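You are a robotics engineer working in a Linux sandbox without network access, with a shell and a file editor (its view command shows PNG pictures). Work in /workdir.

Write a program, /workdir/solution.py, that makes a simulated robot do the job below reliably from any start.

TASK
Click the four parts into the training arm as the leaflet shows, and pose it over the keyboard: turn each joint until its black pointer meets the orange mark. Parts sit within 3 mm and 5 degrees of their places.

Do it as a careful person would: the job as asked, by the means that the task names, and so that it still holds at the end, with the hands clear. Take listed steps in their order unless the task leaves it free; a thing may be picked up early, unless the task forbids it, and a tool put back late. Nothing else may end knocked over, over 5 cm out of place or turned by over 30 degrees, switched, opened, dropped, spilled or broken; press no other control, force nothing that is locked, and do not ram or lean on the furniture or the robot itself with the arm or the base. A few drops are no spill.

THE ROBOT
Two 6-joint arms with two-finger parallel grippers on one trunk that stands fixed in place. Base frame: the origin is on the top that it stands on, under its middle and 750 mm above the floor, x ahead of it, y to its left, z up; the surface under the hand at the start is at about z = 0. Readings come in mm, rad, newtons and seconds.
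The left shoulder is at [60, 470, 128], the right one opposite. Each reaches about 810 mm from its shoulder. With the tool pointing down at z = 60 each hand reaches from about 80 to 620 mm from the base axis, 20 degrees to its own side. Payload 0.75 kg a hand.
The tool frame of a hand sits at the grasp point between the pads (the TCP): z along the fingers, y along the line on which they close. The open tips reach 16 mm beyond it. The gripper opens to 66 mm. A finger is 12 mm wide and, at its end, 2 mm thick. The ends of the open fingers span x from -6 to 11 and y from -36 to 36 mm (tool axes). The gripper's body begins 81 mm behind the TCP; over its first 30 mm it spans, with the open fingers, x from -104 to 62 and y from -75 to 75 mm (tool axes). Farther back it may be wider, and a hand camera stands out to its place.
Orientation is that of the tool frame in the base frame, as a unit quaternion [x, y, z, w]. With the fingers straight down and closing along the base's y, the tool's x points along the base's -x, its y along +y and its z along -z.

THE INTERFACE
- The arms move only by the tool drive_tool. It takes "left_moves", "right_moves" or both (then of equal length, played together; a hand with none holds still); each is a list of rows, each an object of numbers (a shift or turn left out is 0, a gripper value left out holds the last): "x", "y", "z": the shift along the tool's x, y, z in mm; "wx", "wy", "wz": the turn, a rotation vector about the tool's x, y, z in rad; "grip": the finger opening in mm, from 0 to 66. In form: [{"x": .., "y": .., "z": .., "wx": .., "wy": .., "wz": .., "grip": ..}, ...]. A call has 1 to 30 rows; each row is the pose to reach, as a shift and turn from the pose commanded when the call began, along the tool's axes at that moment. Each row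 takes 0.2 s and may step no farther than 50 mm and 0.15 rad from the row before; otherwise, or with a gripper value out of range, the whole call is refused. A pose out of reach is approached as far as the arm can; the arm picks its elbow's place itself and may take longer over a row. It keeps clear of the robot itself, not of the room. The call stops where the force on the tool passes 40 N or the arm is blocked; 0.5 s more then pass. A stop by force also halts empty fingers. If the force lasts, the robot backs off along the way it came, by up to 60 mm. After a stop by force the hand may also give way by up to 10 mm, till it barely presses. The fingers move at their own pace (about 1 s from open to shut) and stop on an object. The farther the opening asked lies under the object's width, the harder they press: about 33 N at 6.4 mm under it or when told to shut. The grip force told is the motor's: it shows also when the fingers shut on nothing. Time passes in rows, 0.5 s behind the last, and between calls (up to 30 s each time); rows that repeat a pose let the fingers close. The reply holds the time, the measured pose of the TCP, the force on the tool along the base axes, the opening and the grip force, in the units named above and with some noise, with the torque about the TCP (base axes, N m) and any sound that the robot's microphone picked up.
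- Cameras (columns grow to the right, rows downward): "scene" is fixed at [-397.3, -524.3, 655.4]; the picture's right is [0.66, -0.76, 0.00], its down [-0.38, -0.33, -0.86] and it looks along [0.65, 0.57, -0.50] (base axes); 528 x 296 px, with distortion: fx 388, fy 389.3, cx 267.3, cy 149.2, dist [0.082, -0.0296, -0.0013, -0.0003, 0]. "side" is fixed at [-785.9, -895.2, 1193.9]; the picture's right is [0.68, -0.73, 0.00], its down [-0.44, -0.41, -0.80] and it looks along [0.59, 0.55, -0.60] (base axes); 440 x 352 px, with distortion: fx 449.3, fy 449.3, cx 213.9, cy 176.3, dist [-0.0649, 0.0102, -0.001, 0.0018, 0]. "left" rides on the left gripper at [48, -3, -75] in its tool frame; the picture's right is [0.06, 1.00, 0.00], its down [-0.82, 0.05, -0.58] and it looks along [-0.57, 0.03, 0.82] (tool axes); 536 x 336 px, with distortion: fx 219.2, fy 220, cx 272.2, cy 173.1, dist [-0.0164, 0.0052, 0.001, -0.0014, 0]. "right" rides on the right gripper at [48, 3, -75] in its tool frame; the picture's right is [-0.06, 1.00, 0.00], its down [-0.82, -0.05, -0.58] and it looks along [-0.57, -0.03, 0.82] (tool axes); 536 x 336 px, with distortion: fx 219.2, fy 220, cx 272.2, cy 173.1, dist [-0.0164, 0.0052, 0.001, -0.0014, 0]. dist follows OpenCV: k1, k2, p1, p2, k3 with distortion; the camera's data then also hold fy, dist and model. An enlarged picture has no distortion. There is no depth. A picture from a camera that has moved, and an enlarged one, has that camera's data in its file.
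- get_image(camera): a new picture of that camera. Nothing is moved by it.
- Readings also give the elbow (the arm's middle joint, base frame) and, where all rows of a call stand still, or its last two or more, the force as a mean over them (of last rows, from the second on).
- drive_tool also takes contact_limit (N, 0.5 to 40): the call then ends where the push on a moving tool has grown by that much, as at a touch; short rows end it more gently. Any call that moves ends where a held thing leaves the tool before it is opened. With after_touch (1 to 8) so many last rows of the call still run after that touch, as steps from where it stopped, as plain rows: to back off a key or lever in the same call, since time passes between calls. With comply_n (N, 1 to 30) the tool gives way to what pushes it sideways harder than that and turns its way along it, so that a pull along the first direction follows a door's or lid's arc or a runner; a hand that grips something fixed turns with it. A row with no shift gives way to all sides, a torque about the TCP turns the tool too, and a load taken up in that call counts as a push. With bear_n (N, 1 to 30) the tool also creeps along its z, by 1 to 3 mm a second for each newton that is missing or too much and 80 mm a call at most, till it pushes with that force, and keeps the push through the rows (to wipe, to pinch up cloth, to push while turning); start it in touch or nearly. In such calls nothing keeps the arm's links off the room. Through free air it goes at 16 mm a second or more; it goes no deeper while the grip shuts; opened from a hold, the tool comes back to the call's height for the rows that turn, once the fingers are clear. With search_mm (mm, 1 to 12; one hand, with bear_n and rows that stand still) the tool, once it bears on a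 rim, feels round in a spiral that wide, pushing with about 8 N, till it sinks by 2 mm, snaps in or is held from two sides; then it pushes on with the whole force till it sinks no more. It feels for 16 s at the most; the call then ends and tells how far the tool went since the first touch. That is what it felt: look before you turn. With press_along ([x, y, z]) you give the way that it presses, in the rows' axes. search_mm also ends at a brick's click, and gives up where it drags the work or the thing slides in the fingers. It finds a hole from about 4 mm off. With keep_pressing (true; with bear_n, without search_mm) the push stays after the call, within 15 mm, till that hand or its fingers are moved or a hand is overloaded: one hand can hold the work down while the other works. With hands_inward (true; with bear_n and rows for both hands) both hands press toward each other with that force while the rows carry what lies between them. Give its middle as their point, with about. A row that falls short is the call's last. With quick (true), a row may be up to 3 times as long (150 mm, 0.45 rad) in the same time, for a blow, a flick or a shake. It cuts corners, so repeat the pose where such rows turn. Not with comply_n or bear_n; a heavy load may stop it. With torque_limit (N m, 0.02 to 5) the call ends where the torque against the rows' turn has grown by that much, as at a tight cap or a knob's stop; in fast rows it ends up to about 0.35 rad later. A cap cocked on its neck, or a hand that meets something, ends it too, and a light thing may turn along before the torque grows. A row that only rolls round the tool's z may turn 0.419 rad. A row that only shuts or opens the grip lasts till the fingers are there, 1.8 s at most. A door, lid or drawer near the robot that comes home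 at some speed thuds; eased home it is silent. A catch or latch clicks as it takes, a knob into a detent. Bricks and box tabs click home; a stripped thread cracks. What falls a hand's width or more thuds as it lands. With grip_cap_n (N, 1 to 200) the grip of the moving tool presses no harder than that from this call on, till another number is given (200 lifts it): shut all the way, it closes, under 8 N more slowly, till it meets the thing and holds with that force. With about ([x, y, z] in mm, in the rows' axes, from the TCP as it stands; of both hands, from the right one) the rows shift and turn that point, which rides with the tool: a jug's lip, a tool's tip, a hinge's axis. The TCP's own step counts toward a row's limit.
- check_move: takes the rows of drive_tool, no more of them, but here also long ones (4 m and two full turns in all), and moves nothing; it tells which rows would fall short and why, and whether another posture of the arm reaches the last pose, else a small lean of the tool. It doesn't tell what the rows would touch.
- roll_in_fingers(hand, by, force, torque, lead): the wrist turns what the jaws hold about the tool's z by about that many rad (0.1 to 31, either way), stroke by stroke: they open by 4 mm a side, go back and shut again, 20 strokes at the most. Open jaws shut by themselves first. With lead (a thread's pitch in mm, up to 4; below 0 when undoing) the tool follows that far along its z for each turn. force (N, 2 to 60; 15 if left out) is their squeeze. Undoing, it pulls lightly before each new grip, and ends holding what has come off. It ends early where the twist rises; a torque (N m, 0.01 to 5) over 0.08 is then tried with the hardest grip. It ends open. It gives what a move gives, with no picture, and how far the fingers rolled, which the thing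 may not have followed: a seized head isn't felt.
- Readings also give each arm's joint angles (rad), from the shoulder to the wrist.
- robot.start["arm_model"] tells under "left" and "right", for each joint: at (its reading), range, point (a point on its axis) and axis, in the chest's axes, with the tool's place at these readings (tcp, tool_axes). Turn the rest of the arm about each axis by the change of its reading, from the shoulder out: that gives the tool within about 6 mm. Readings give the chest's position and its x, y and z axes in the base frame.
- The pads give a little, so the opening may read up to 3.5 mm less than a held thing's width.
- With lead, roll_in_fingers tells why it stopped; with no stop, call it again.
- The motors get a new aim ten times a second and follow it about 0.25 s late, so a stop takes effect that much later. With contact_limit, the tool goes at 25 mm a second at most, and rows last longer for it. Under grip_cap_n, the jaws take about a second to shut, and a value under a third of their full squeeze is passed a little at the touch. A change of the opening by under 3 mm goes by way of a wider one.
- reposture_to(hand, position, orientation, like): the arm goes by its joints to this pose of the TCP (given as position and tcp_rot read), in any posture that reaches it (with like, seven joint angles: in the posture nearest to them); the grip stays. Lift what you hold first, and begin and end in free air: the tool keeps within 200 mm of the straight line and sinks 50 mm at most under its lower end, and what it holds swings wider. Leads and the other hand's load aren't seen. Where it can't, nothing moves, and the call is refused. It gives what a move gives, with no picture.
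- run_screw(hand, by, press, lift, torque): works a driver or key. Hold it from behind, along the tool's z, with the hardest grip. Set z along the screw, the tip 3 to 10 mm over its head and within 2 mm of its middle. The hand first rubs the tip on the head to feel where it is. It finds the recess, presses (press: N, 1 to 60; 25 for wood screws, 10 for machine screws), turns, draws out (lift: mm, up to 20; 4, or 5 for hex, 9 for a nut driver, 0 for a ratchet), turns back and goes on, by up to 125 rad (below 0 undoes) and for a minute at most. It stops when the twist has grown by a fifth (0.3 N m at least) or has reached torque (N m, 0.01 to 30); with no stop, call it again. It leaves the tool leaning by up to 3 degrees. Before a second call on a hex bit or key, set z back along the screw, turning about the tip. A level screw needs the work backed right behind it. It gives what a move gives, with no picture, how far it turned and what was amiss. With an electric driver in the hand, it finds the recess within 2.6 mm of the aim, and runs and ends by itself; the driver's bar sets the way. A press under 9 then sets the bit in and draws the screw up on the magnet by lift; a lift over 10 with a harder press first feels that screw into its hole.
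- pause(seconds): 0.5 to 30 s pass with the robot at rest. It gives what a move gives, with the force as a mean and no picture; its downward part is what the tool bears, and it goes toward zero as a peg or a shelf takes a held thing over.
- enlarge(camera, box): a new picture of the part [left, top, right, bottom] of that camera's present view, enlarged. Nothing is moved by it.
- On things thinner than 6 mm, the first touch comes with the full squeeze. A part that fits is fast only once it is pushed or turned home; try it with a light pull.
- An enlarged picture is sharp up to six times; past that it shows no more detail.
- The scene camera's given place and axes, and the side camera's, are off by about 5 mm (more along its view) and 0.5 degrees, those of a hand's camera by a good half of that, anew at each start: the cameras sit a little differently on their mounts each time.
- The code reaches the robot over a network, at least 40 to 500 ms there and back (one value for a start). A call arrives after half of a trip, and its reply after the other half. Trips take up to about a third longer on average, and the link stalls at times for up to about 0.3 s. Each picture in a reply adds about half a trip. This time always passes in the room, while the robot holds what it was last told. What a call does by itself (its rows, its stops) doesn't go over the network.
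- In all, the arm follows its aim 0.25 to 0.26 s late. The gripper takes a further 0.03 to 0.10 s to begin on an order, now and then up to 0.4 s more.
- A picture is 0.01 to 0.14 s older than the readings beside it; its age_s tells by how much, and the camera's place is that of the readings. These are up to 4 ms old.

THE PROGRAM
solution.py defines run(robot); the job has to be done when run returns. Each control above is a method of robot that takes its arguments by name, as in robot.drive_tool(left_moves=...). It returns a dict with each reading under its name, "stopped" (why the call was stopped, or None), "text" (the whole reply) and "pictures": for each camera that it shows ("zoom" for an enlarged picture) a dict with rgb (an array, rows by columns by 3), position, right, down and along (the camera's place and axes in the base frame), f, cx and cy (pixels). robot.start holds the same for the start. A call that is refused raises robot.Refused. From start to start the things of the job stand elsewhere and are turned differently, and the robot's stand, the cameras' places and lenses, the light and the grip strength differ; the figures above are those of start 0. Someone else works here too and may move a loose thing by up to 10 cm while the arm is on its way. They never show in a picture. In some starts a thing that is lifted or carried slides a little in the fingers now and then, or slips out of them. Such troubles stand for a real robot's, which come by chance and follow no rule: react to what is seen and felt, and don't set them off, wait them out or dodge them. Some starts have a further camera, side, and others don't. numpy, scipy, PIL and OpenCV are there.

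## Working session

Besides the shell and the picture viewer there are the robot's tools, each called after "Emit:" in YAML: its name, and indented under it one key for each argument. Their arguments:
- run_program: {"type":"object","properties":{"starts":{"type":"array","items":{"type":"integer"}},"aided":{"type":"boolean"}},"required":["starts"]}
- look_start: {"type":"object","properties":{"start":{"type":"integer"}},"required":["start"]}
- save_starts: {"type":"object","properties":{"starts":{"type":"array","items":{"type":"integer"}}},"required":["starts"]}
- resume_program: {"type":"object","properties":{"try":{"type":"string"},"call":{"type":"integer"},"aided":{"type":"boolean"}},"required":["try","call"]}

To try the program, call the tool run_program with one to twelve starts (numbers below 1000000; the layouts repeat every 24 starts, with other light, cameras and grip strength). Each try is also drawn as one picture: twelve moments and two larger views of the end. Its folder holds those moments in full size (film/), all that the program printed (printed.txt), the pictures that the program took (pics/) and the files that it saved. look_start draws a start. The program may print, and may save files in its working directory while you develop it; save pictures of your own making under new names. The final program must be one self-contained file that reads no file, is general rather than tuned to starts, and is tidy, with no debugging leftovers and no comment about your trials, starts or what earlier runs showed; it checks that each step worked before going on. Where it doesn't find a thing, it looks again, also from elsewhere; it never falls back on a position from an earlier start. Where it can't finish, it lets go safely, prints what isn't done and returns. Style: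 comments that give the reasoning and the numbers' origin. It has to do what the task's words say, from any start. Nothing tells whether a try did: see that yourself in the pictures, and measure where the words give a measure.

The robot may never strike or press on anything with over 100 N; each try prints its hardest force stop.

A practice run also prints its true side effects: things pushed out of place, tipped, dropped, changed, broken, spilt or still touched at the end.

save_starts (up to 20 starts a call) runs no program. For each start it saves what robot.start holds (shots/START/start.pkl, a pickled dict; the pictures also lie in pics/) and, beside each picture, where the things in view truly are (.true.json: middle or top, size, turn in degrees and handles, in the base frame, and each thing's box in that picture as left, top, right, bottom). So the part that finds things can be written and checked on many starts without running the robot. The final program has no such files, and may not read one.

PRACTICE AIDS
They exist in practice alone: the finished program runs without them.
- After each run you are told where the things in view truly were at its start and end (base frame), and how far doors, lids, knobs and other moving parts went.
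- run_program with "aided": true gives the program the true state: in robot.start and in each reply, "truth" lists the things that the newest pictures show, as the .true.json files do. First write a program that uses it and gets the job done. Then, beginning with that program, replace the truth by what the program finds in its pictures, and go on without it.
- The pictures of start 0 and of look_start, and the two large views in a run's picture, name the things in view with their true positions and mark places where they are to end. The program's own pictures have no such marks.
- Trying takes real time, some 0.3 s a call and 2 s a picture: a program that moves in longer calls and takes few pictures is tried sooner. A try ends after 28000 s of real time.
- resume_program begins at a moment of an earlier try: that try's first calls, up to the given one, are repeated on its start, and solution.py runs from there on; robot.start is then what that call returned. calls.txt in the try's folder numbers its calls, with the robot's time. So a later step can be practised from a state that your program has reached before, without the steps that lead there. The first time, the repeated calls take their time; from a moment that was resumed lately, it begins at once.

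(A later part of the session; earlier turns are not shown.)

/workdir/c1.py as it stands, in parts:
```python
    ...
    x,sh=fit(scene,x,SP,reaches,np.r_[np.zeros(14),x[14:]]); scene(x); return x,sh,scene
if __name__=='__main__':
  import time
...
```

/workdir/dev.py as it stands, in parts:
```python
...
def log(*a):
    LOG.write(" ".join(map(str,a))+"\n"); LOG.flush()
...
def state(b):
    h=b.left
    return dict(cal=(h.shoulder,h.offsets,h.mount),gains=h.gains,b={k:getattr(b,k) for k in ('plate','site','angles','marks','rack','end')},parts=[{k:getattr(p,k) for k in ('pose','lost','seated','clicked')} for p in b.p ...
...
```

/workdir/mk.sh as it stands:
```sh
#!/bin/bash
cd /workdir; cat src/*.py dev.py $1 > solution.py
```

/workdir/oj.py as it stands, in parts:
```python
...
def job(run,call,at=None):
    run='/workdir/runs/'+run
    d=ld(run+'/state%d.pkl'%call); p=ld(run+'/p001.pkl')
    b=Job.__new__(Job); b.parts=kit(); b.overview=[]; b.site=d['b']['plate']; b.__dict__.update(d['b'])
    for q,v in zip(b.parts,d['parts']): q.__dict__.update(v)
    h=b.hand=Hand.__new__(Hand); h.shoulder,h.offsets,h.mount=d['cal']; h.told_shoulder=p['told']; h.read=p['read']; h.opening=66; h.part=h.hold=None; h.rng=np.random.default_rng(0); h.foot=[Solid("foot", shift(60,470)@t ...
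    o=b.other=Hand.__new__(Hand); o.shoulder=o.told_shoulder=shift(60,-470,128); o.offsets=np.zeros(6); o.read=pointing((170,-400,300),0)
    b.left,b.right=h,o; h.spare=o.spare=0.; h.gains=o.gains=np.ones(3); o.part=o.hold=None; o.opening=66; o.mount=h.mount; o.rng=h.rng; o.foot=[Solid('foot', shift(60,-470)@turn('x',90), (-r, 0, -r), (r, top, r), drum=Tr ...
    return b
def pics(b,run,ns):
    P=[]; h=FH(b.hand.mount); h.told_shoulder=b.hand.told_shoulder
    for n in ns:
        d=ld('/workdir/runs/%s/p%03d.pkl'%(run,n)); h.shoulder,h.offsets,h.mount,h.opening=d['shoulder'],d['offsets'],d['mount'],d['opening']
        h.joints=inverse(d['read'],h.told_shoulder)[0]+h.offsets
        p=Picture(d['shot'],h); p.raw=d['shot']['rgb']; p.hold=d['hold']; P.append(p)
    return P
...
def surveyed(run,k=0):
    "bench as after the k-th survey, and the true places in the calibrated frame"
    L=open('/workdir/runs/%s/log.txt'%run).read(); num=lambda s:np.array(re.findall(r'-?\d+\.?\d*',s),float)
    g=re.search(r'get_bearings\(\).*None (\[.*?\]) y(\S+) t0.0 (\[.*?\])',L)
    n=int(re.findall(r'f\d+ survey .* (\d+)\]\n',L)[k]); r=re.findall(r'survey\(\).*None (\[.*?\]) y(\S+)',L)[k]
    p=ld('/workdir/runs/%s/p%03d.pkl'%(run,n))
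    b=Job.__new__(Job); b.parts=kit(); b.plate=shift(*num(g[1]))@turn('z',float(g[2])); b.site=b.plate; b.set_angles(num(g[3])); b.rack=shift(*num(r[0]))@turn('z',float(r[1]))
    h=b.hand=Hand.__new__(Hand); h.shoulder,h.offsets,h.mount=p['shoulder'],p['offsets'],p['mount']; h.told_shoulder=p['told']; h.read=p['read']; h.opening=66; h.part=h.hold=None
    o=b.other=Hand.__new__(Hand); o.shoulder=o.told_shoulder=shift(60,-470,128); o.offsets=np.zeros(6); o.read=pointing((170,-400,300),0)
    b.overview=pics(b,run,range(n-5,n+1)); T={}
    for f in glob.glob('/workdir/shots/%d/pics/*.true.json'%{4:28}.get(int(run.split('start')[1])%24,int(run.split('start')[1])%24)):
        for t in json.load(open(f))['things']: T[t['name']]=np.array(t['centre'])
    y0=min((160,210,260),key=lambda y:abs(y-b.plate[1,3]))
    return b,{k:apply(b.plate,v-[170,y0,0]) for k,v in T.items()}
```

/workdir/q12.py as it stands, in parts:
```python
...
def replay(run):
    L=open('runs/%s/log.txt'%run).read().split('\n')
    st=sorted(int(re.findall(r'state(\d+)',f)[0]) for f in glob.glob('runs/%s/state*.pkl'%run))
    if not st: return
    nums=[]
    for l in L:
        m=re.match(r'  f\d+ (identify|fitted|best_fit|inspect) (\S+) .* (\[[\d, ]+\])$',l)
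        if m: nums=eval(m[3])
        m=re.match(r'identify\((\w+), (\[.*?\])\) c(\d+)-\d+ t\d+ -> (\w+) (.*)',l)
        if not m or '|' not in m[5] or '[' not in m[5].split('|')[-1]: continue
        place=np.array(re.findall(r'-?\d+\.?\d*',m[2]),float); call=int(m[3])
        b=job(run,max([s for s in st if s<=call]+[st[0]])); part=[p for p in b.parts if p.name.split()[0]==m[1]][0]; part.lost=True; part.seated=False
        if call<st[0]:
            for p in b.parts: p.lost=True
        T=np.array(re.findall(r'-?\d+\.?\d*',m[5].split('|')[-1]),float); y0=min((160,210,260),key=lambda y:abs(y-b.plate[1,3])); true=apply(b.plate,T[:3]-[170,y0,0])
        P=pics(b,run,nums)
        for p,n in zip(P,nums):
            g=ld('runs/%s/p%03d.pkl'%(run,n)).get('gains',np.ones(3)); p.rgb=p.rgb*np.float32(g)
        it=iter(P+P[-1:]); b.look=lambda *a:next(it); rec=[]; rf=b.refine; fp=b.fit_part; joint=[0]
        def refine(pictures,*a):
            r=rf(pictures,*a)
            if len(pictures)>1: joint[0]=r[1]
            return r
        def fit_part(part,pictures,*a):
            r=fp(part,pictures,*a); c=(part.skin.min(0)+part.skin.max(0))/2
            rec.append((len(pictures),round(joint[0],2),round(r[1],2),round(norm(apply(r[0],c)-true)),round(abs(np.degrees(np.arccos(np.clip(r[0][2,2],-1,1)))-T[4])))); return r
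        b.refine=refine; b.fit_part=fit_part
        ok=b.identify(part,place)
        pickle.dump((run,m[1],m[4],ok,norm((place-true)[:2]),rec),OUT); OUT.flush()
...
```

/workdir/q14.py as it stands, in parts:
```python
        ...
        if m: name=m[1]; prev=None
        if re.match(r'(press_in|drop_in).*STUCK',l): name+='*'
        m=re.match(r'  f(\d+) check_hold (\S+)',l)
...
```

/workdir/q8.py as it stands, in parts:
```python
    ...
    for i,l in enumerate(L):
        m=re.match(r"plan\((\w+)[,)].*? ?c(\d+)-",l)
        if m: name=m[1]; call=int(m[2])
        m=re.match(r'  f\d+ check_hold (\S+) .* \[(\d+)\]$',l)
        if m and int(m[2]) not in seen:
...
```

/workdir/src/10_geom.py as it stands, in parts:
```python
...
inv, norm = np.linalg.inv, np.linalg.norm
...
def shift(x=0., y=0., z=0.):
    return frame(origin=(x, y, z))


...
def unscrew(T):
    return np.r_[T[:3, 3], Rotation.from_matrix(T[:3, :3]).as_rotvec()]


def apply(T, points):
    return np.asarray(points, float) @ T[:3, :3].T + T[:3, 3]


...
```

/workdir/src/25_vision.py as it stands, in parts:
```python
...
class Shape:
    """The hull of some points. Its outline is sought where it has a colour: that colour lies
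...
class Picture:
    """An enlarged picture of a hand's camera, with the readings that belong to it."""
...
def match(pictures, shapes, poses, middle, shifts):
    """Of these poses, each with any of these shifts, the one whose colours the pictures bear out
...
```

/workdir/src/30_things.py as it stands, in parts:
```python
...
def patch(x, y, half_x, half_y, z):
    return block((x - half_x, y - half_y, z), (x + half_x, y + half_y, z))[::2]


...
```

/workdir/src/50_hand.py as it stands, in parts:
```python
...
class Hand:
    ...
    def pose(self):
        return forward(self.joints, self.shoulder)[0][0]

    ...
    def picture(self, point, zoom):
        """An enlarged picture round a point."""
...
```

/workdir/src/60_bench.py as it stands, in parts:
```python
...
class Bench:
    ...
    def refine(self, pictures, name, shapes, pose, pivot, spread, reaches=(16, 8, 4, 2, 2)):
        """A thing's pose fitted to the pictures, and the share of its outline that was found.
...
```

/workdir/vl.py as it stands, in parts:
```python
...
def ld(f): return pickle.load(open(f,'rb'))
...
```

```bash
cd /workdir && cat vl.py | head -40; cat > q15.py <<'EOF'
# replay check_hold on all logged hold pictures: variants
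from oj import *
import os
def cases(pats):
  for pat in pats:
    for run in sorted(glob.glob('/workdir/runs/'+pat+'*')):
        run=os.path.basename(run)
        if not os.path.exists('runs/%s/log.txt'%run): continue
        L=open('runs/%s/log.txt'%run).read().split('\n'); name=None; seen=set(); star=''
        st=sorted(int(re.findall(r'state(\d+)',f)[0]) for f in glob.glob('runs/%s/state*.pkl'%run))
        if not st: continue
        for i,l in enumerate(L):
            m=re.match(r"plan\((\w+)[,)].*? ?c(\d+)-",l)
            if m: name=m[1]; call=int(m[2]); k=0; star=''
            if re.match(r'(press_in|drop_in).*STUCK',l): star='*'
            m=re.match(r'  f\d+ check_hold (\S+) .* \[(\d+)\]$',l)
            if m and int(m[2]) not in seen and name and any(s<=call for s in st):
                n=int(m[2]); seen.add(n); k+=1
                b=job(run,max(s for s in st if s<=call)); part=[p for p in b.parts if p.name.split()[0]==name][0]
                d=ld('runs/%s/p%03d.pkl'%(run,n)); h=b.hand
                if d.get('name','left')!='left': continue
                h.read=d['read']; h.opening=h.width=d['opening']; h.part=part; h.hold=d['hold']; h.gains=d.get('gains',np.ones(3))
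                h.picture=lambda *a: Picture(d['shot'],h)
                yield run,n,name,str(k)+star,b,d
def change(b,d,pose):
    h=b.hand; part=h.part; p0=h.pose@d['hold']
    dd=inv(h.pose)[:3,:3]@(apply(pose,part.middle)-apply(p0,part.middle)); sw=np.degrees(unscrew(inv(h.pose)@pose@inv(d['hold']))[4])
    return '%4.1f %4.1f %5.1f'%(dd[0],dd[2],sw)
if __name__=='__main__':
  for run,n,name,k,b,d in cases(sys.argv[2:]):
    if name!=sys.argv[1]: continue
    h=b.hand; part=h.part; pose=h.pose@h.hold; pads=h.pose@shift(z=10); P=h.picture(); P.riders=P.riders[:1]; out=[]
    lid=[Shape(patch(0,0,24.4,13.3,35.9),'black')] if name=='battery' else []
    for shapes,spread in ((part.shapes,(1,1,.3,1,1,1)),(part.shapes,(5,1,5,1,8,1)),(part.shapes+lid,(1,1,.3,1,1,1)),(part.shapes+lid,(2,1,6,1,1,1)),(part.shapes+lid,(5,1,5,1,8,1)))[0 if lid else 2:]:
        p,s=b.refine([P],part.name,shapes,pose,pads,spread); out.append('%.2f %s'%(s,change(b,d,p)))
    print(run.replace('start',''),n,k,' | '.join(out))
EOF
./mk.sh; python3 q15.py battery 043_start2 045 048 051 055 056
```

```text
"offline helpers for the vision code"
import glob,pickle,sys
from PIL import Image
exec(''.join(open(f).read() for f in sorted(glob.glob('/workdir/src/*.py'))))
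np.set_printoptions(precision=2,suppress=True,linewidth=170)
def ld(f): return pickle.load(open(f,'rb'))
NOM=frame(np.array([[0.06,1,0],[-0.82,0.05,-0.58],[-0.57,0.03,0.82]]).T,(48,-3,-75))
class FH:
    def __init__(s,mount,shoulder=(60,470,128.)): s.offsets=np.zeros(6); s.mount=mount.copy(); s.nominal=mount.copy(); s.shoulder=s.told_shoulder=shift(*shoulder); s.told_mount=mount.copy(); s.pictures=[]; s.part=None; s.gains=np.ones(3); s.spare=0
def pic(p,h):
    h.joints=inverse(p['read'],h.told_shoulder)[0]+h.offsets; h.opening=p['opening']
    P=Picture(p,h); P.opening=p['opening']; P.raw=p['rgb']; P.tag=p.get('tag'); P.truth=p.get('truth'); return P
def dataset(run):
    D=ld('/workdir/runs/%s/data.pkl'%run); s=D['start']
    M=D['mount']; u,_,vt=np.linalg.svd(M[:3,:3]); M[:3,:3]=u@vt
    h=FH(M,np.add(s['arm_model']['left']['point'][1],s['chest position']))
    return D,h,{p['tag']:pic(p,h) for p in D['data']}
def draw(P,things,sc=2,edges=0,crop=None):
    im=cv2.resize(P.raw,None,fx=sc,fy=sc,interpolation=cv2.INTER_CUBIC)
    for shapes,pose in things:
        for s in shapes:
            X,out=P.outline(s,pose)
            if not len(X): continue
            ok=P.visible(apply(pose,X),things,s); px=P.project(apply(pose,X))[ok]; out=out[ok]
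            for u in px: cv2.circle(im,tuple(int(k) for k in np.round(((u+.5)*sc-.5)*16)),12,(0,255,255) if s.colour else (0,120,255),-1,cv2.LINE_AA,4)
            if edges and s.colour and len(px):
                w,c=P.edges(px,out,s.colour,edges)
                for u,cc in zip(px+w[:,None]*out,c):
                    if cc>.3: cv2.circle(im,tuple(int(k) for k in np.round(((u+.5)*sc-.5)*16)),8,(255,0,0),-1,cv2.LINE_AA,4)
    if crop is not None:
        u,v,w,hh=[int(k*sc) for k in crop]; im=np.pad(im,((hh,hh),(w,w),(0,0)))[v+hh//2:v+hh//2+hh,u+w//2:u+w//2+w]
    return im
def sheet(ims,cols,f='/workdir/v/a.png',sc=1):
    h=max(i.shape[0] for i in ims); w=max(i.shape[1] for i in ims)
    W=np.zeros((h*((len(ims)+cols-1)//cols),w*cols,3),np.uint8)
    for k,i in enumerate(ims): W[k//cols*h:k//cols*h+i.shape[0],k%cols*w:k%cols*w+i.shape[1]]=i
    if sc!=1: W=cv2.resize(W,None,fx=sc,fy=sc,interpolation=cv2.INTER_AREA)
    Image.fromarray(W).save(f)
def fitdims(scene,x,spread,reaches=(4,3,2,2,2),verbose=True):
    "like fit, but the shapes may change with the numbers (same count and order of points)"
043_2 37 1 0.68  0.5  0.0   2.0 | 0.68  0.5  0.0   2.1 | 0.68  0.5  0.0   2.0 | 0.41  0.2 -0.1   0.4 | 0.68  0.5  0.0   2.1
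043_2 38 2 0.37 -1.6 -0.2  -4.5 | 0.35 -0.6  4.7   4.5 | 0.37 -1.6 -0.2  -4.5 | 0.69 -2.1  5.3   0.1 | 0.35 -0.6  4.7   4.5
043_2 39 3 0.41 -0.8  0.0  -1.0 | 0.32  0.2  3.0   6.3 | 0.41 -0.8  0.0  -1.0 | 0.69 -2.3  3.6  -1.3 | 0.32  0.2  3.0   6.3
043_2 40 4 0.42 -0.0  0.1  -0.1 | 0.28  0.7  3.0   6.0 | 0.42 -0.0  0.1  -0.1 | 0.70 -1.4  3.6  -0.3 | 0.28  0.7  3.0   6.0
043_2 41 5* 0.41  2.1  0.8   0.0 | 0.66  0.5  5.1   8.9 | 0.41  2.1  0.8   0.0 | 0.72 -3.1  6.7  -0.5 | 0.66  0.5  5.1   8.9
043_2 46 1 0.77 -0.3 -0.3  -1.3 | 0.75 -0.2 -0.4  -1.4 | 0.77 -0.3 -0.3  -1.3 | 0.75 -0.2 -0.4  -1.4 | 0.75 -0.2 -0.4  -1.4
043_2 47 2 0.77  0.3 -0.4  -0.3 | 0.77  0.3 -0.4  -0.3 | 0.77  0.3 -0.4  -0.3 | 0.76  0.3 -0.4  -0.3 | 0.77  0.3 -0.4  -0.3
043_21 37 1 0.47 -0.1  0.1  -0.5 | 0.62  0.7 -0.1   2.2 | 0.47 -0.1  0.1  -0.5 | 0.47 -0.1  0.1  -0.1 | 0.62  0.7 -0.1   2.2
043_21 38 2 0.45 -0.3  0.1  -0.9 | 0.45 -0.6  0.1  -2.3 | 0.45 -0.3  0.1  -0.9 | 0.69 -2.0  0.7  -5.9 | 0.45 -0.6  0.1  -2.3
045_10 37 1 0.53 -0.2 -0.1   0.4 | 0.52 -0.2 -0.1   0.4 | 0.53 -0.2 -0.1   0.4 | 0.77 -0.3 -0.1   0.1 | 0.52 -0.2 -0.1   0.4
045_10 38 2 0.78  0.4  0.8   3.5 | 0.56  0.2  0.9   2.7 | 0.78  0.4  0.8   3.5 | 0.78  0.3  1.1   3.4 | 0.56  0.2  0.9   2.7
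045_1024 37 1 0.72 -0.3  0.1   0.5 | 0.72 -0.3  0.1   0.5 | 0.72 -0.3  0.1   0.5 | 0.72 -0.3  0.1   0.5 | 0.72 -0.3  0.1   0.5
045_1024 38 2 0.67  0.1 -0.1   0.3 | 0.63  0.2 -0.1   0.3 | 0.67  0.1 -0.1   0.3 | 0.65  0.2 -0.1   0.3 | 0.63  0.2 -0.1   0.3
045_1024 43 1 0.76  0.2  0.3   0.2 | 0.76  0.2  0.3   0.3 | 0.76  0.2  0.3   0.2 | 0.76  0.2  0.3   0.2 | 0.76  0.2  0.3   0.3
045_1024 44 2 0.77  0.3  1.8   2.1 | 0.78 -1.2  3.0  -1.3 | 0.77  0.3  1.8   2.1 | 0.78 -1.1  3.1  -0.8 | 0.78 -1.2  3.0  -1.3
045_11 37 1 0.72  0.1  0.6   0.8 | 0.75  0.3  0.8   1.7 | 0.72  0.1  0.6   0.8 | 0.74  0.1  0.8   1.1 | 0.75  0.3  0.8   1.7
045_11 38 2 0.77  0.1 -0.2  -0.3 | 0.77  0.1 -0.2  -0.5 | 0.77  0.1 -0.2  -0.3 | 0.77  0.1 -0.2  -0.3 | 0.77  0.1 -0.2  -0.5
045_21 37 1 0.47  0.1  0.0   0.2 | 0.62  0.5 -0.3   0.8 | 0.47  0.1  0.0   0.2 | 0.47  0.1  0.0   0.2 | 0.62  0.5 -0.3   0.8
045_21 50 1 0.24  1.9  0.0   0.2 | 0.77  1.3  5.1  -1.7 | 0.24  1.9  0.0   0.2 | 0.77  1.3  5.1  -1.7 | 0.77  1.3  5.1  -1.7
045_21 51 2 0.79  0.1 -0.2   0.1 | 0.81  0.2 -0.4   0.1 | 0.79  0.1 -0.2   0.1 | 0.81  0.2 -0.4   0.0 | 0.81  0.2 -0.4   0.1
045_28 37 1 0.87 -0.9  0.1  -0.2 | 0.86 -0.9  0.2  -0.2 | 0.87 -0.9  0.1  -0.2 | 0.86 -0.9  0.2  -0.2 | 0.86 -0.9  0.2  -0.2
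045_28 38 2 0.82  0.0  0.1   0.1 | 0.82  0.0  0.2   0.1 | 0.82  0.0  0.1   0.1 | 0.82  0.0  0.2   0.1 | 0.82  0.0  0.2   0.1
048_1015 51 1 0.71  0.1 -0.3  -0.3 | 0.48  0.2 -0.4  -0.4 | 0.71  0.1 -0.3  -0.3 | 0.71  0.2 -0.4  -0.4 | 0.48  0.2 -0.4  -0.4
048_1015 52 2 0.76  0.2 -0.3   0.2 | 0.76  0.4 -0.3   0.6 | 0.76  0.2 -0.3   0.2 | 0.76  0.3 -0.3   0.4 | 0.76  0.4 -0.3   0.6
048_12 47 1 0.75  0.2 -0.5  -0.5 | 0.75  0.1 -0.6  -0.7 | 0.75  0.2 -0.5  -0.5 | 0.75  0.2 -0.5  -0.5 | 0.75  0.1 -0.6  -0.7
048_12 48 2 0.42  0.4  0.5  -1.1 | 0.79  1.0  2.9   3.4 | 0.42  0.4  0.5  -1.1 | 0.78  0.7  2.9   2.4 | 0.79  1.0  2.9   3.4
048_15 37 1 0.80 -0.3  0.2   0.1 | 0.80 -0.3  0.2   0.1 | 0.80 -0.3  0.2   0.1 | 0.80 -0.3  0.2   0.1 | 0.80 -0.3  0.2   0.1
048_15 38 2 0.79  0.1 -0.0   0.0 | 0.80  0.1 -0.1  -0.0 | 0.79  0.1 -0.0   0.0 | 0.80  0.1 -0.1  -0.0 | 0.80  0.1 -0.1  -0.0
048_15 43 1 0.76 -0.1  0.1  -0.5 | 0.51 -0.0  0.1  -0.5 | 0.76 -0.1  0.1  -0.5 | 0.76 -0.0  0.1  -0.5 | 0.51 -0.0  0.1  -0.5
048_15 44 2 0.77  0.1 -0.0   0.1 | 0.77  0.0 -0.0  -0.3 | 0.77  0.1 -0.0   0.1 | 0.77  0.1 -0.1  -0.2 | 0.77  0.0 -0.0  -0.3
048_18 37 1 0.84  0.4 -0.4   0.4 | 0.83  0.4 -0.5   0.8 | 0.84  0.4 -0.4   0.4 | 0.84  0.5 -0.5   0.6 | 0.83  0.4 -0.5   0.8
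048_18 50 1 0.76 -0.0 -0.1   0.5 | 0.76  0.0 -0.1   0.6 | 0.76 -0.0 -0.1   0.5 | 0.76 -0.0 -0.1   0.5 | 0.76  0.0 -0.1   0.6
048_18 51 2 0.76  0.0 -0.4  -0.5 | 0.76 -0.0 -0.4  -0.7 | 0.76  0.0 -0.4  -0.5 | 0.76  0.0 -0.4  -0.5 | 0.76 -0.0 -0.4  -0.7
048_19 37 1 0.77  0.3 -0.6   0.5 | 0.77  0.3 -0.7   0.2 | 0.77  0.3 -0.6   0.5 | 0.77  0.2 -0.7   0.1 | 0.77  0.3 -0.7   0.2
048_19 38 2 0.76  0.1 -0.3  -0.2 | 0.76  0.0 -0.4  -0.8 | 0.76  0.1 -0.3  -0.2 | 0.76  0.1 -0.3  -0.4 | 0.76  0.0 -0.4  -0.8
048_22 37 1 0.68 -0.3 -0.2  -0.5 | 0.71 -0.2 -0.3  -0.6 | 0.68 -0.3 -0.2  -0.5 | 0.71 -0.2 -0.3  -0.5 | 0.71 -0.2 -0.3  -0.6
048_22 42 1 0.77  0.2 -0.1   0.5 | 0.77  0.2 -0.1   0.7 | 0.77  0.2 -0.1   0.5 | 0.78  0.2 -0.1   0.5 | 0.77  0.2 -0.1   0.7
048_22 43 2 0.77  0.0 -0.1  -0.3 | 0.77 -0.0 -0.1  -0.4 | 0.77  0.0 -0.1  -0.3 | 0.77  0.0 -0.1  -0.3 | 0.77 -0.0 -0.1  -0.4
048_23 37 1 0.78 -0.1  0.2  -0.0 | 0.78 -0.1  0.3  -0.0 | 0.78 -0.1  0.2  -0.0 | 0.78 -0.1  0.3  -0.0 | 0.78 -0.1  0.3  -0.0
048_23 38 2 0.77  0.0 -0.2  -0.6 | 0.77 -0.1 -0.3  -1.1 | 0.77  0.0 -0.2  -0.6 | 0.77  0.0 -0.3  -0.7 | 0.77 -0.1 -0.3  -1.1
048_23 39 3 0.32  2.6  0.1  -0.5 | 0.33  1.6  3.7  -0.1 | 0.32  2.6  0.1  -0.5 | 0.33  1.6  4.0  -0.0 | 0.33  1.6  3.7  -0.1
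048_23 40 4 0.31 -0.3 -0.0   0.0 | 0.33  0.8 -1.4   2.3 | 0.31 -0.3 -0.0   0.0 | 0.32  0.2 -1.5   0.0 | 0.33  0.8 -1.4   2.3
048_23 41 5* 0.31 -0.3 -0.1   0.1 | 0.32 -0.4 -0.2  -0.6 | 0.31 -0.3 -0.1   0.1 | 0.31 -0.2 -0.2   0.0 | 0.32 -0.4 -0.2  -0.6
048_23 199 1 0.71  2.6 -0.2   4.6 | 0.78  2.9 -1.0   5.2 | 0.71  2.6 -0.2   4.6 | 0.78  2.8 -0.7   4.9 | 0.78  2.9 -1.0   5.2
048_23 200 2 0.83  0.1 -0.6  -0.1 | 0.79  0.3 -1.0   0.2 | 0.83  0.1 -0.6  -0.1 | 0.84  0.3 -1.0   0.1 | 0.79  0.3 -1.0   0.2
048_23 201 3 0.79  0.3 -0.0   0.6 | 0.79  0.3 -0.1   0.7 | 0.79  0.3 -0.0   0.6 | 0.79  0.3 -0.1   0.7 | 0.79  0.3 -0.1   0.7
048_23 202 4 0.77  0.3 -0.1  -0.1 | 0.78  0.3 -0.1  -0.0 | 0.77  0.3 -0.1  -0.1 | 0.78  0.3 -0.1  -0.0 | 0.78  0.3 -0.1  -0.0
048_23 203 5* 0.44 -0.7  0.0   0.1 | 0.83 -2.5  6.8   1.2 | 0.44 -0.7  0.0   0.1 | 0.83 -2.5  6.8   1.2 | 0.83 -2.5  6.8   1.2
048_23 208 1 0.69 -0.6  0.5  -1.0 | 0.70 -0.6  0.6  -1.1 | 0.69 -0.6  0.5  -1.0 | 0.69 -0.6  0.6  -0.8 | 0.70 -0.6  0.6  -1.1
048_23 209 2 0.84 -0.0  0.3   0.4 | 0.84 -0.0  0.3   0.4 | 0.84 -0.0  0.3   0.4 | 0.84 -0.0  0.3   0.4 | 0.84 -0.0  0.3   0.4
048_23 214 1 0.54  0.0 -0.0   0.8 | 0.72  0.1 -0.1   0.9 | 0.54  0.0 -0.0   0.8 | 0.78 -2.0  1.0  -4.4 | 0.72  0.1 -0.1   0.9
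048_23 215 2 0.84 -0.1 -0.1  -0.7 | 0.52 -0.2 -0.1  -1.1 | 0.84 -0.1 -0.1  -0.7 | 0.72 -1.7  0.5  -5.3 | 0.52 -0.2 -0.1  -1.1
048_23 219 1 0.78  0.4 -0.3  -0.3 | 0.51  0.3 -0.3  -0.7 | 0.78  0.4 -0.3  -0.3 | 0.78  0.5 -0.3  -0.2 | 0.51  0.3 -0.3  -0.7
048_23 220 2 0.49 -0.0 -0.1  -0.1 | 0.49 -0.1 -0.2  -0.5 | 0.49 -0.0 -0.1  -0.1 | 0.49 -0.0 -0.1  -0.2 | 0.49 -0.1 -0.2  -0.5
048_23 221 3 0.52  0.0 -0.1   0.0 | 0.79 -1.0 -0.1  -4.0 | 0.52  0.0 -0.1   0.0 | 0.87  0.1 -0.1   0.0 | 0.79 -1.0 -0.1  -4.0
048_23 228 1 0.78  0.1 -0.2  -1.0 | 0.32  0.4  0.0   1.1 | 0.78  0.1 -0.2  -1.0 | 0.78  0.1 -0.3  -0.9 | 0.32  0.4  0.0   1.1
048_23 229 2 0.47 -0.2  0.0  -0.3 | 0.78 -0.1 -0.0  -0.6 | 0.47 -0.2  0.0  -0.3 | 0.78 -0.1 -0.1  -0.5 | 0.78 -0.1 -0.0  -0.6
048_23 230 3 0.47  0.1 -0.1   0.3 | 0.47  0.2 -0.1   0.5 | 0.47  0.1 -0.1   0.3 | 0.47  0.1 -0.1   0.3 | 0.47  0.2 -0.1   0.5
048_23 231 4 0.47 -0.0 -0.1  -0.1 | 0.77  0.0 -0.2  -0.2 | 0.47 -0.0 -0.1  -0.1 | 0.47 -0.0 -0.1  -0.2 | 0.77  0.0 -0.2  -0.2
048_23 232 5* 0.77 -0.0 -0.3  -0.5 | 0.77 -0.0 -0.3  -0.6 | 0.77 -0.0 -0.3  -0.5 | 0.47 -0.1 -0.2  -0.5 | 0.77 -0.0 -0.3  -0.6
051_12 45 1 0.72 -0.7 -0.3  -0.8 | 0.72 -0.7 -0.4  -0.8 | 0.72 -0.7 -0.3  -0.8 | 0.72 -0.7 -0.4  -0.8 | 0.72 -0.7 -0.4  -0.8
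051_12 46 2 0.79  0.0  0.3   0.3 | 0.79  0.0  0.4   0.3 | 0.79  0.0  0.3   0.3 | 0.79  0.0  0.4   0.3 | 0.79  0.0  0.4   0.3
051_2000 38 1 0.74 -0.4  0.1  -0.4 | 0.74 -0.4  0.1  -0.5 | 0.74 -0.4  0.1  -0.4 | 0.74 -0.4  0.1  -0.4 | 0.74 -0.4  0.1  -0.5
051_2000 39 2 0.53  0.8  0.9   0.8 | 0.71  0.3  2.7   1.3 | 0.53  0.8  0.9   0.8 | 0.71  0.3  2.7   1.2 | 0.71  0.3  2.7   1.3
051_2000 44 1 0.77 -0.2  0.6  -0.1 | 0.77 -0.2  0.7  -0.1 | 0.77 -0.2  0.6  -0.1 | 0.77 -0.2  0.7  -0.0 | 0.77 -0.2  0.7  -0.1
051_2000 53 1 0.77  0.1  0.1  -0.2 | 0.77  0.2  0.2   0.2 | 0.77  0.1  0.1  -0.2 | 0.77  0.2  0.2   0.0 | 0.77  0.2  0.2   0.2
051_2000 54 2 0.76  0.1 -0.2   0.2 | 0.79 -0.7 -1.6  -5.4 | 0.76  0.1 -0.2   0.2 | 0.76  0.1 -0.4  -0.3 | 0.79 -0.7 -1.6  -5.4
051_2001 37 1 0.75  0.2  0.1  -0.1 | 0.75  0.5  0.2   1.4 | 0.75  0.2  0.1  -0.1 | 0.75  0.2  0.1  -0.0 | 0.75  0.5  0.2   1.4
051_2001 38 2 0.81 -0.0 -0.3  -0.6 | 0.83 -0.1 -0.3  -1.1 | 0.81 -0.0 -0.3  -0.6 | 0.80 -0.0 -0.3  -0.7 | 0.83 -0.1 -0.3  -1.1
051_2002 37 1 0.85 -0.2 -0.4  -0.1 | 0.80 -0.2 -0.7  -0.2 | 0.85 -0.2 -0.4  -0.1 | 0.81 -0.2 -0.7  -0.2 | 0.80 -0.2 -0.7  -0.2
051_2002 38 2 0.90  0.1 -0.0   0.1 | 0.90  0.1 -0.0   0.1 | 0.90  0.1 -0.0   0.1 | 0.90  0.1 -0.0   0.1 | 0.90  0.1 -0.0   0.1
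051_2002 43 1 0.75  0.7 -0.4   0.0 | 0.75  0.8 -0.5   0.3 | 0.75  0.7 -0.4   0.0 | 0.75  0.8 -0.5   0.1 | 0.75  0.8 -0.5   0.3
051_2002 44 2 0.77  0.2 -0.2  -0.0 | 0.77  0.2 -0.2   0.0 | 0.77  0.2 -0.2  -0.0 | 0.77  0.2 -0.2   0.0 | 0.77  0.2 -0.2   0.0
051_2004 54 1 0.85 -0.3 -0.5   0.2 | 0.85 -0.3 -0.5   0.2 | 0.85 -0.3 -0.5   0.2 | 0.85 -0.3 -0.5   0.2 | 0.85 -0.3 -0.5   0.2
051_2004 55 2 0.86 -0.1 -0.2  -0.7 | 0.86 -0.1 -0.2  -0.9 | 0.86 -0.1 -0.2  -0.7 | 0.86 -0.1 -0.2  -0.7 | 0.86 -0.1 -0.2  -0.9
051_23 46 1 0.78  0.2 -0.1  -0.7 | 0.78  0.1 -0.1  -1.2 | 0.78  0.2 -0.1  -0.7 | 0.78  0.2 -0.1  -0.7 | 0.78  0.1 -0.1  -1.2
051_23 47 2 0.77  0.0 -0.3  -0.9 | 0.77 -0.2 -0.4  -1.9 | 0.77  0.0 -0.3  -0.9 | 0.77  0.0 -0.3  -1.0 | 0.77 -0.2 -0.4  -1.9
051_61 41 1 0.45 -0.1  0.0   0.1 | 0.57  0.3  0.3   2.4 | 0.45 -0.1  0.0   0.1 | 0.45  0.0  0.1   0.6 | 0.57  0.3  0.3   2.4
051_61 42 2 0.75 -0.9 -0.2  -4.0 | 0.75 -0.6 -0.6  -4.2 | 0.75 -0.9 -0.2  -4.0 | 0.76  0.0 -0.5  -1.8 | 0.75 -0.6 -0.6  -4.2
055_2007 38 1 0.80 -0.3 -0.3  -0.1 | 0.80 -0.3 -0.3  -0.1 | 0.80 -0.3 -0.3  -0.1 | 0.80 -0.3 -0.3  -0.1 | 0.80 -0.3 -0.3  -0.1
055_2007 39 2 0.80  0.1 -0.1  -0.0 | 0.80  0.1 -0.2  -0.0 | 0.80  0.1 -0.1  -0.0 | 0.80  0.1 -0.2  -0.0 | 0.80  0.1 -0.2  -0.0
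055_2007 44 1 0.52 -0.7  0.5  -2.1 | 0.67 -0.2  0.7   0.8 | 0.52 -0.7  0.5  -2.1 | 0.66 -2.8  2.0  -5.5 | 0.67 -0.2  0.7   0.8
055_2007 45 2 0.32  1.7  0.1   0.0 | 0.28 -0.9  3.6   0.1 | 0.32  1.7  0.1   0.0 | 0.70 -3.2  4.6  -6.2 | 0.28 -0.9  3.6   0.1
055_2009 37 1 0.51 -0.0 -0.1  -0.4 | 0.51 -0.0 -0.1  -0.6 | 0.51 -0.0 -0.1  -0.4 | 0.50 -0.0 -0.1  -0.4 | 0.51 -0.0 -0.1  -0.6
055_2009 38 2 0.46 -0.2 -0.0  -0.5 | 0.76 -0.1 -0.1  -0.6 | 0.46 -0.2 -0.0  -0.5 | 0.46 -0.2 -0.0  -0.4 | 0.76 -0.1 -0.1  -0.6
055_2010 37 1 0.84 -0.3 -0.6  -0.0 | 0.85 -0.3 -0.8  -0.0 | 0.84 -0.3 -0.6  -0.0 | 0.85 -0.3 -0.8  -0.0 | 0.85 -0.3 -0.8  -0.0
055_2010 38 2 0.68  0.4 -0.3  -0.0 | 0.76  0.4 -0.5   0.0 | 0.68  0.4 -0.3  -0.0 | 0.76  0.4 -0.5   0.0 | 0.76  0.4 -0.5   0.0
055_2010 43 1 0.52  0.3 -0.0   1.2 | 0.69  0.4 -0.1   1.4 | 0.52  0.3 -0.0   1.2 | 0.69 -1.6  0.8  -3.8 | 0.69  0.4 -0.1   1.4
055_2010 44 2 0.46 -0.2  0.1  -0.6 | 0.46 -0.3  0.1  -1.2 | 0.46 -0.2  0.1  -0.6 | 0.71 -1.7  0.6  -5.1 | 0.46 -0.3  0.1  -1.2
055_2013 52 1 0.61  0.5  0.1   2.3 | 0.61  0.5  0.1   2.5 | 0.61  0.5  0.1   2.3 | 0.62  0.4  0.2   2.2 | 0.61  0.5  0.1   2.5
055_2013 53 2 0.27 -0.4  0.3  -0.9 | 0.30  1.1  0.4   7.3 | 0.27 -0.4  0.3  -0.9 | 0.27 -0.5  0.4  -0.6 | 0.30  1.1  0.4   7.3
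055_2014 37 1 0.73 -0.1 -0.6   0.3 | 0.74 -0.1 -0.7   0.3 | 0.73 -0.1 -0.6   0.3 | 0.74 -0.1 -0.7   0.3 | 0.74 -0.1 -0.7   0.3
055_2014 38 2 0.78  0.1 -0.0   0.1 | 0.77  0.1 -0.1   0.1 | 0.78  0.1 -0.0   0.1 | 0.78  0.1 -0.1   0.1 | 0.77  0.1 -0.1   0.1
056_2016 37 1 0.65  0.5 -0.2   1.8 | 0.41 -0.4 -0.6  -1.6 | 0.65  0.5 -0.2   1.8 | 0.42 -0.4 -0.5  -1.5 | 0.41 -0.4 -0.6  -1.6
056_2016 38 2 0.04 -0.1  0.1  -0.3 | 0.34  0.7  4.7   6.1 | 0.04 -0.1  0.1  -0.3 | 0.29 -0.8  5.0   0.5 | 0.34  0.7  4.7   6.1
056_2016 39 3* 0.26 -0.4  0.1  -1.1 | 0.35  2.5 -1.7   7.6 | 0.26 -0.4  0.1  -1.1 | 0.26 -0.7  0.5  -1.1 | 0.35  2.5 -1.7   7.6
056_2016 40 4* 0.74 -0.9  0.1  -3.5 | 0.74 -0.9  0.2  -3.7 | 0.74 -0.9  0.1  -3.5 | 0.74 -0.9  0.2  -3.5 | 0.74 -0.9  0.2  -3.7
056_2016 49 1 0.70  0.1  0.5   0.8 | 0.53 -0.8  0.6  -2.8 | 0.70  0.1  0.5   0.8 | 0.70  0.1  0.6   0.7 | 0.53 -0.8  0.6  -2.8
056_2016 50 2 0.27 -0.1  0.1  -0.3 | 0.27 -0.2  0.1  -0.5 | 0.27 -0.1  0.1  -0.3 | 0.27 -0.1  0.1  -0.2 | 0.27 -0.2  0.1  -0.5
056_2017 37 1 0.67  0.2  0.1   1.7 | 0.61  0.4 -0.0   2.3 | 0.67  0.2  0.1   1.7 | 0.77 -2.8  1.7  -5.4 | 0.61  0.4 -0.0   2.3
056_2017 38 2 0.28 -0.2  0.1  -0.6 | 0.28 -0.4  0.0  -1.3 | 0.28 -0.2  0.1  -0.6 | 0.28 -0.3  0.1  -0.6 | 0.28 -0.4  0.0  -1.3
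056_2018 37 1 0.48  0.0  0.4   0.1 | 0.48 -0.1  0.5   0.2 | 0.48  0.0  0.4   0.1 | 0.48 -0.1  0.5   0.2 | 0.48 -0.1  0.5   0.2
056_2018 38 2 0.49 -0.2  0.1  -0.5 | 0.79 -0.3  0.0  -1.1 | 0.49 -0.2  0.1  -0.5 | 0.74 -1.1  0.2  -3.6 | 0.79 -0.3  0.0  -1.1
056_2019 38 1 0.48 -0.0  0.3  -0.7 | 0.43  0.8  0.0   2.0 | 0.48 -0.0  0.3  -0.7 | 0.77 -0.0  0.5  -0.2 | 0.43  0.8  0.0   2.0
056_2019 39 2 0.46 -0.1  0.0  -0.4 | 0.77 -0.2 -0.0  -1.2 | 0.46 -0.1  0.0  -0.4 | 0.70 -1.3  0.3  -4.3 | 0.77 -0.2 -0.0  -1.2
056_2020 37 1 0.78 -0.7  0.2  -0.3 | 0.78 -0.7  0.2  -0.3 | 0.78 -0.7  0.2  -0.3 | 0.78 -0.7  0.2  -0.2 | 0.78 -0.7  0.2  -0.3
056_2020 38 2 0.79  0.1  0.1   0.1 | 0.80  0.1  0.1   0.1 | 0.79  0.1  0.1   0.1 | 0.80  0.1  0.1   0.1 | 0.80  0.1  0.1   0.1
056_2021 40 1 0.48 -0.2  0.1   0.5 | 0.45  0.1 -0.0   1.4 | 0.48 -0.2  0.1   0.5 | 0.48 -0.2  0.1   0.5 | 0.45  0.1 -0.0   1.4
056_2021 41 2 0.77 -0.0 -0.1  -0.9 | 0.77 -0.1 -0.2  -1.2 | 0.77 -0.0 -0.1  -0.9 | 0.69 -1.1  0.2  -4.1 | 0.77 -0.1 -0.2  -1.2
056_2022 37 1 0.44 -0.2  0.1  -2.3 | 0.74 -1.7  5.0  -2.6 | 0.44 -0.2  0.1  -2.3 | 0.55 -1.7  5.0  -2.4 | 0.74 -1.7  5.0  -2.6
056_2022 38 2 0.79  0.1 -0.2   0.2 | 0.79  0.1 -0.2   0.2 | 0.79  0.1 -0.2   0.2 | 0.79  0.1 -0.2   0.2 | 0.79  0.1 -0.2   0.2
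056_2023 37 1 0.73  0.3 -0.4   0.0 | 0.73  0.2 -0.4  -0.1 | 0.73  0.3 -0.4   0.0 | 0.73  0.2 -0.4  -0.1 | 0.73  0.2 -0.4  -0.1
056_2023 38 2 0.44  0.2  0.0   0.0 | 0.78 -1.3  3.4  -1.6 | 0.44  0.2  0.0   0.0 | 0.78 -1.1  3.4  -0.8 | 0.78 -1.3  3.4  -1.6
056_2024 38 1 0.73  0.1  0.3  -0.0 | 0.74  0.1  0.3  -0.0 | 0.73  0.1  0.3  -0.0 | 0.74  0.1  0.3  -0.0 | 0.74  0.1  0.3  -0.0
056_2024 39 2 0.75  0.0  0.0  -0.1 | 0.75  0.0  0.0  -0.1 | 0.75  0.0  0.0  -0.1 | 0.75  0.0  0.0  -0.1 | 0.75  0.0  0.0  -0.1
056_2024 44 1 0.47  0.2  0.3   0.0 | 0.47  0.2  0.3   0.2 | 0.47  0.2  0.3   0.0 | 0.47  0.2  0.3   0.2 | 0.47  0.2  0.3   0.2
056_2024 45 2 0.65 -0.4  0.1  -1.7 | 0.74 -0.4  0.1  -1.9 | 0.65 -0.4  0.1  -1.7 | 0.64 -0.4  0.1  -1.7 | 0.74 -0.4  0.1  -1.9
056_2025 37 1 0.63  0.1  0.1   1.1 | 0.62  0.2  0.1   1.3 | 0.63  0.1  0.1   1.1 | 0.62 -2.2  1.2  -4.8 | 0.62  0.2  0.1   1.3
056_2025 38 2 0.79 -0.2 -0.1  -0.9 | 0.47 -0.4 -0.1  -1.4 | 0.79 -0.2 -0.1  -0.9 | 0.70 -1.9  0.5  -5.8 | 0.47 -0.4 -0.1  -1.4
```

```bash
cd /workdir && cat > q16.py <<'EOF'
from q15 import *
R=[]
for run,n,name,k,b,d in cases(sys.argv[2:]):
    if name!=sys.argv[1]: continue
    h=b.hand; part=h.part; pose=h.pose@h.hold; pads=h.pose@shift(z=10); P=h.picture(); P.riders=P.riders[:1]; out=[]; sh=[]
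    lid=[Shape(patch(0,0,24.5,13.4,36.1),'black')] if name=='battery' else []
    for spread in ((1,1,.3,1,.2,1),(3,1,6,1,.2,1),(5,1,5,1,8,1)):
        p,s=b.refine([P],part.name,part.shapes+lid,pose,pads,spread); out.append('%.2f %s'%(s,change(b,d,p))); sh.append(s)
    v=np.array(out[1].split(),float); R.append(sh)
    if max(sh[:2])<.55 or abs(v[1])>1 or abs(v[2])>1.5: print(run.replace('start',''),n,k,' | '.join(out))
R=np.array(R); print(len(R),np.percentile(R[:,:2].max(1),[0,5,25,50]))
EOF
python3 q16.py battery 043_start2 045 048 051 055 056
```

```text
043_2 37 1 0.53  0.3 -0.1  -0.1 | 0.53  0.3 -0.2  -0.1 | 0.53 -0.1 -0.1  -1.2
043_2 38 2 0.47  2.4  0.2   0.0 | 0.57 -1.3  4.6  -0.0 | 0.57 -1.6  4.6  -0.9
043_2 39 3 0.51 -1.1  2.6   0.1 | 0.63 -1.7  3.4  -0.1 | 0.54 -1.2  3.1   0.5
043_2 40 4 0.50 -0.7  2.8   0.1 | 0.66 -1.2  3.5  -0.1 | 0.68 -3.3  4.0  -5.5
043_2 41 5* 0.42 -0.1  0.0  -0.7 | 0.65 -2.9  6.4  -0.7 | 0.49  0.6  5.2   8.2
043_21 37 1 0.52  0.3 -0.0  -0.2 | 0.52  0.5 -0.3  -0.0 | 0.57 -0.5  0.1  -2.5
043_21 38 2 0.32  0.9 -0.8  -0.2 | 0.41  1.0 -1.1  -0.1 | 0.69 -1.6  0.1  -6.5
045_10 38 2 0.49 -0.1 -0.4   0.2 | 0.59  0.4 -1.7   0.1 | 0.72  1.5  2.3  10.1
045_1024 37 1 0.41 -0.3  0.1   0.1 | 0.41 -0.3  0.1   0.1 | 0.41 -0.3  0.1   0.1
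045_1024 38 2 0.44  0.0  0.1  -0.3 | 0.45  0.0  0.1  -0.3 | 0.40 -0.0  0.1  -0.4
045_1024 44 2 0.57 -0.2  2.1   0.0 | 0.61 -0.9  3.1  -0.2 | 0.63 -1.9  2.8  -4.2
045_21 37 1 0.42  0.5 -0.4  -0.4 | 0.55  1.0 -1.1  -0.1 | 0.69 -1.1  0.0  -5.0
045_21 50 1 0.18  1.9  0.1   0.0 | 0.60  2.0  4.4  -0.4 | 0.59  1.2  5.3  -1.6
048_12 48 2 0.58  0.3  2.6   0.1 | 0.71  0.2  2.9   0.0 | 0.72  0.3  2.9   0.6
048_15 38 2 0.54  0.1  0.1   0.0 | 0.54  0.0  0.1   0.0 | 0.54  0.0  0.1   0.1
048_22 37 1 0.46 -0.3  0.1  -0.3 | 0.46 -0.3  0.1  -0.3 | 0.46 -0.3  0.1  -0.3
048_23 39 3 0.29  2.9  0.1  -0.1 | 0.30  1.7  4.0  -0.0 | 0.30 -0.2  3.3  -7.6
048_23 40 4 0.32 -0.2 -0.0  -0.0 | 0.31 -0.1 -0.3  -0.0 | 0.32 -2.7  1.0  -7.9
048_23 41 5* 0.31 -0.2  0.0  -0.0 | 0.31 -0.2 -0.2  -0.0 | 0.33 -2.1 -1.4  -8.3
048_23 199 1 0.35  1.7 -1.0   0.2 | 0.56  2.8 -4.8   0.0 | 0.78  4.0  0.2  11.4
048_23 200 2 0.62  0.2 -0.9   0.3 | 0.69  0.6 -2.3   0.5 | 0.72  1.2 -1.2   4.1
048_23 203 5* 0.43 -0.8  0.0   0.0 | 0.63 -2.7  6.9   0.7 | 0.76 -1.6  7.7   6.3
048_23 215 2 0.52  0.9 -0.8  -0.2 | 0.57  1.1 -1.2  -0.1 | 0.74 -1.3 -0.1  -5.8
048_23 219 1 0.59  0.9 -0.6  -0.3 | 0.56  1.1 -0.9  -0.2 | 0.75 -0.5 -0.4  -4.5
048_23 228 1 0.58  1.2 -1.1  -0.1 | 0.61  1.3 -1.5  -0.0 | 0.67 -0.8 -0.3  -4.7
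048_23 229 2 0.55  0.5 -0.4  -0.2 | 0.53  0.7 -0.8  -0.1 | 0.72 -0.9 -0.1  -3.8
051_12 45 1 0.55 -0.8 -0.0  -0.4 | 0.55 -0.7 -0.0  -0.4 | 0.54 -0.7 -0.2  -0.7
051_2000 39 2 0.37  0.4  2.2   0.4 | 0.41  0.2  2.7   0.4 | 0.50  0.2  2.8   0.8
051_61 42 2 0.49  1.0 -0.9  -0.2 | 0.57  1.5 -1.7  -0.1 | 0.73 -0.9 -0.7  -5.8
055_2007 44 1 0.54 -0.2  0.6  -0.1 | 0.50 -0.3  0.9   0.0 | 0.62 -0.8  0.7  -2.3
055_2007 45 2 0.31  0.5  1.7   0.2 | 0.39 -0.3  3.1  -0.2 | 0.60 -1.4  3.5  -3.0
055_2009 37 1 0.51  0.4 -0.2  -0.3 | 0.53  0.4 -0.2  -0.3 | 0.69 -0.9 -0.0  -3.8
055_2010 38 2 0.53  0.4 -0.3  -0.0 | 0.54  0.4 -0.4   0.0 | 0.51  0.2 -0.8   2.2
055_2010 43 1 0.53  0.4 -0.2  -0.1 | 0.53  0.4 -0.3  -0.0 | 0.59 -0.0 -0.2  -1.2
055_2013 52 1 0.54 -0.1  0.4  -0.2 | 0.52 -0.1  0.5  -0.1 | 0.61 -0.8  0.4  -2.5
055_2013 53 2 0.34  1.0 -0.9  -0.2 | 0.42  1.2 -1.2  -0.0 | 0.43  3.0 -2.6   3.4
055_2014 37 1 0.55 -0.1 -0.5   0.3 | 0.54 -0.1 -0.5   0.3 | 0.55 -0.1 -0.5   0.4
056_2016 37 1 0.46  0.4 -0.2   0.0 | 0.47  0.4 -0.3   0.0 | 0.55 -0.3 -0.3  -2.1
056_2016 38 2 0.29  3.0  0.2   0.1 | 0.44 -0.5  4.8  -0.1 | 0.46 -1.0  4.9  -1.7
056_2016 39 3* 0.30  0.3 -0.2  -0.1 | 0.42  2.6 -3.2  -0.0 | 0.48 -1.5  0.1  -7.4
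056_2016 40 4* 0.53  0.2  0.0  -0.4 | 0.53  0.2  0.0  -0.4 | 0.51 -0.9  0.3  -4.2
056_2016 50 2 0.33  0.8 -0.6  -0.2 | 0.41  1.1 -1.0  -0.0 | 0.58 -5.0  1.1 -15.0
056_2017 38 2 0.30  0.8 -0.7  -0.2 | 0.41  1.1 -1.2  -0.0 | 0.58 -0.9 -0.1  -4.4
056_2021 41 2 0.43  0.8 -0.7  -0.2 | 0.54  1.0 -1.0  -0.1 | 0.63 -0.8 -0.2  -4.4
056_2022 37 1 0.26  0.7  1.2   0.1 | 0.54 -0.4  4.2  -0.1 | 0.69 -2.0  5.0  -4.2
056_2023 38 2 0.59 -0.3  2.5  -0.0 | 0.74 -0.9  3.4  -0.1 | 0.74 -1.8  3.0  -4.2
056_2025 37 1 0.52  0.3 -0.1  -0.1 | 0.54  0.5 -0.7  -0.0 | 0.56 -0.4  0.0  -2.0
056_2025 38 2 0.32  0.8 -0.9  -0.2 | 0.41  1.1 -1.3  -0.0 | 0.64 -1.5 -0.1  -6.2
119 [0.3  0.41 0.55 0.58]
```

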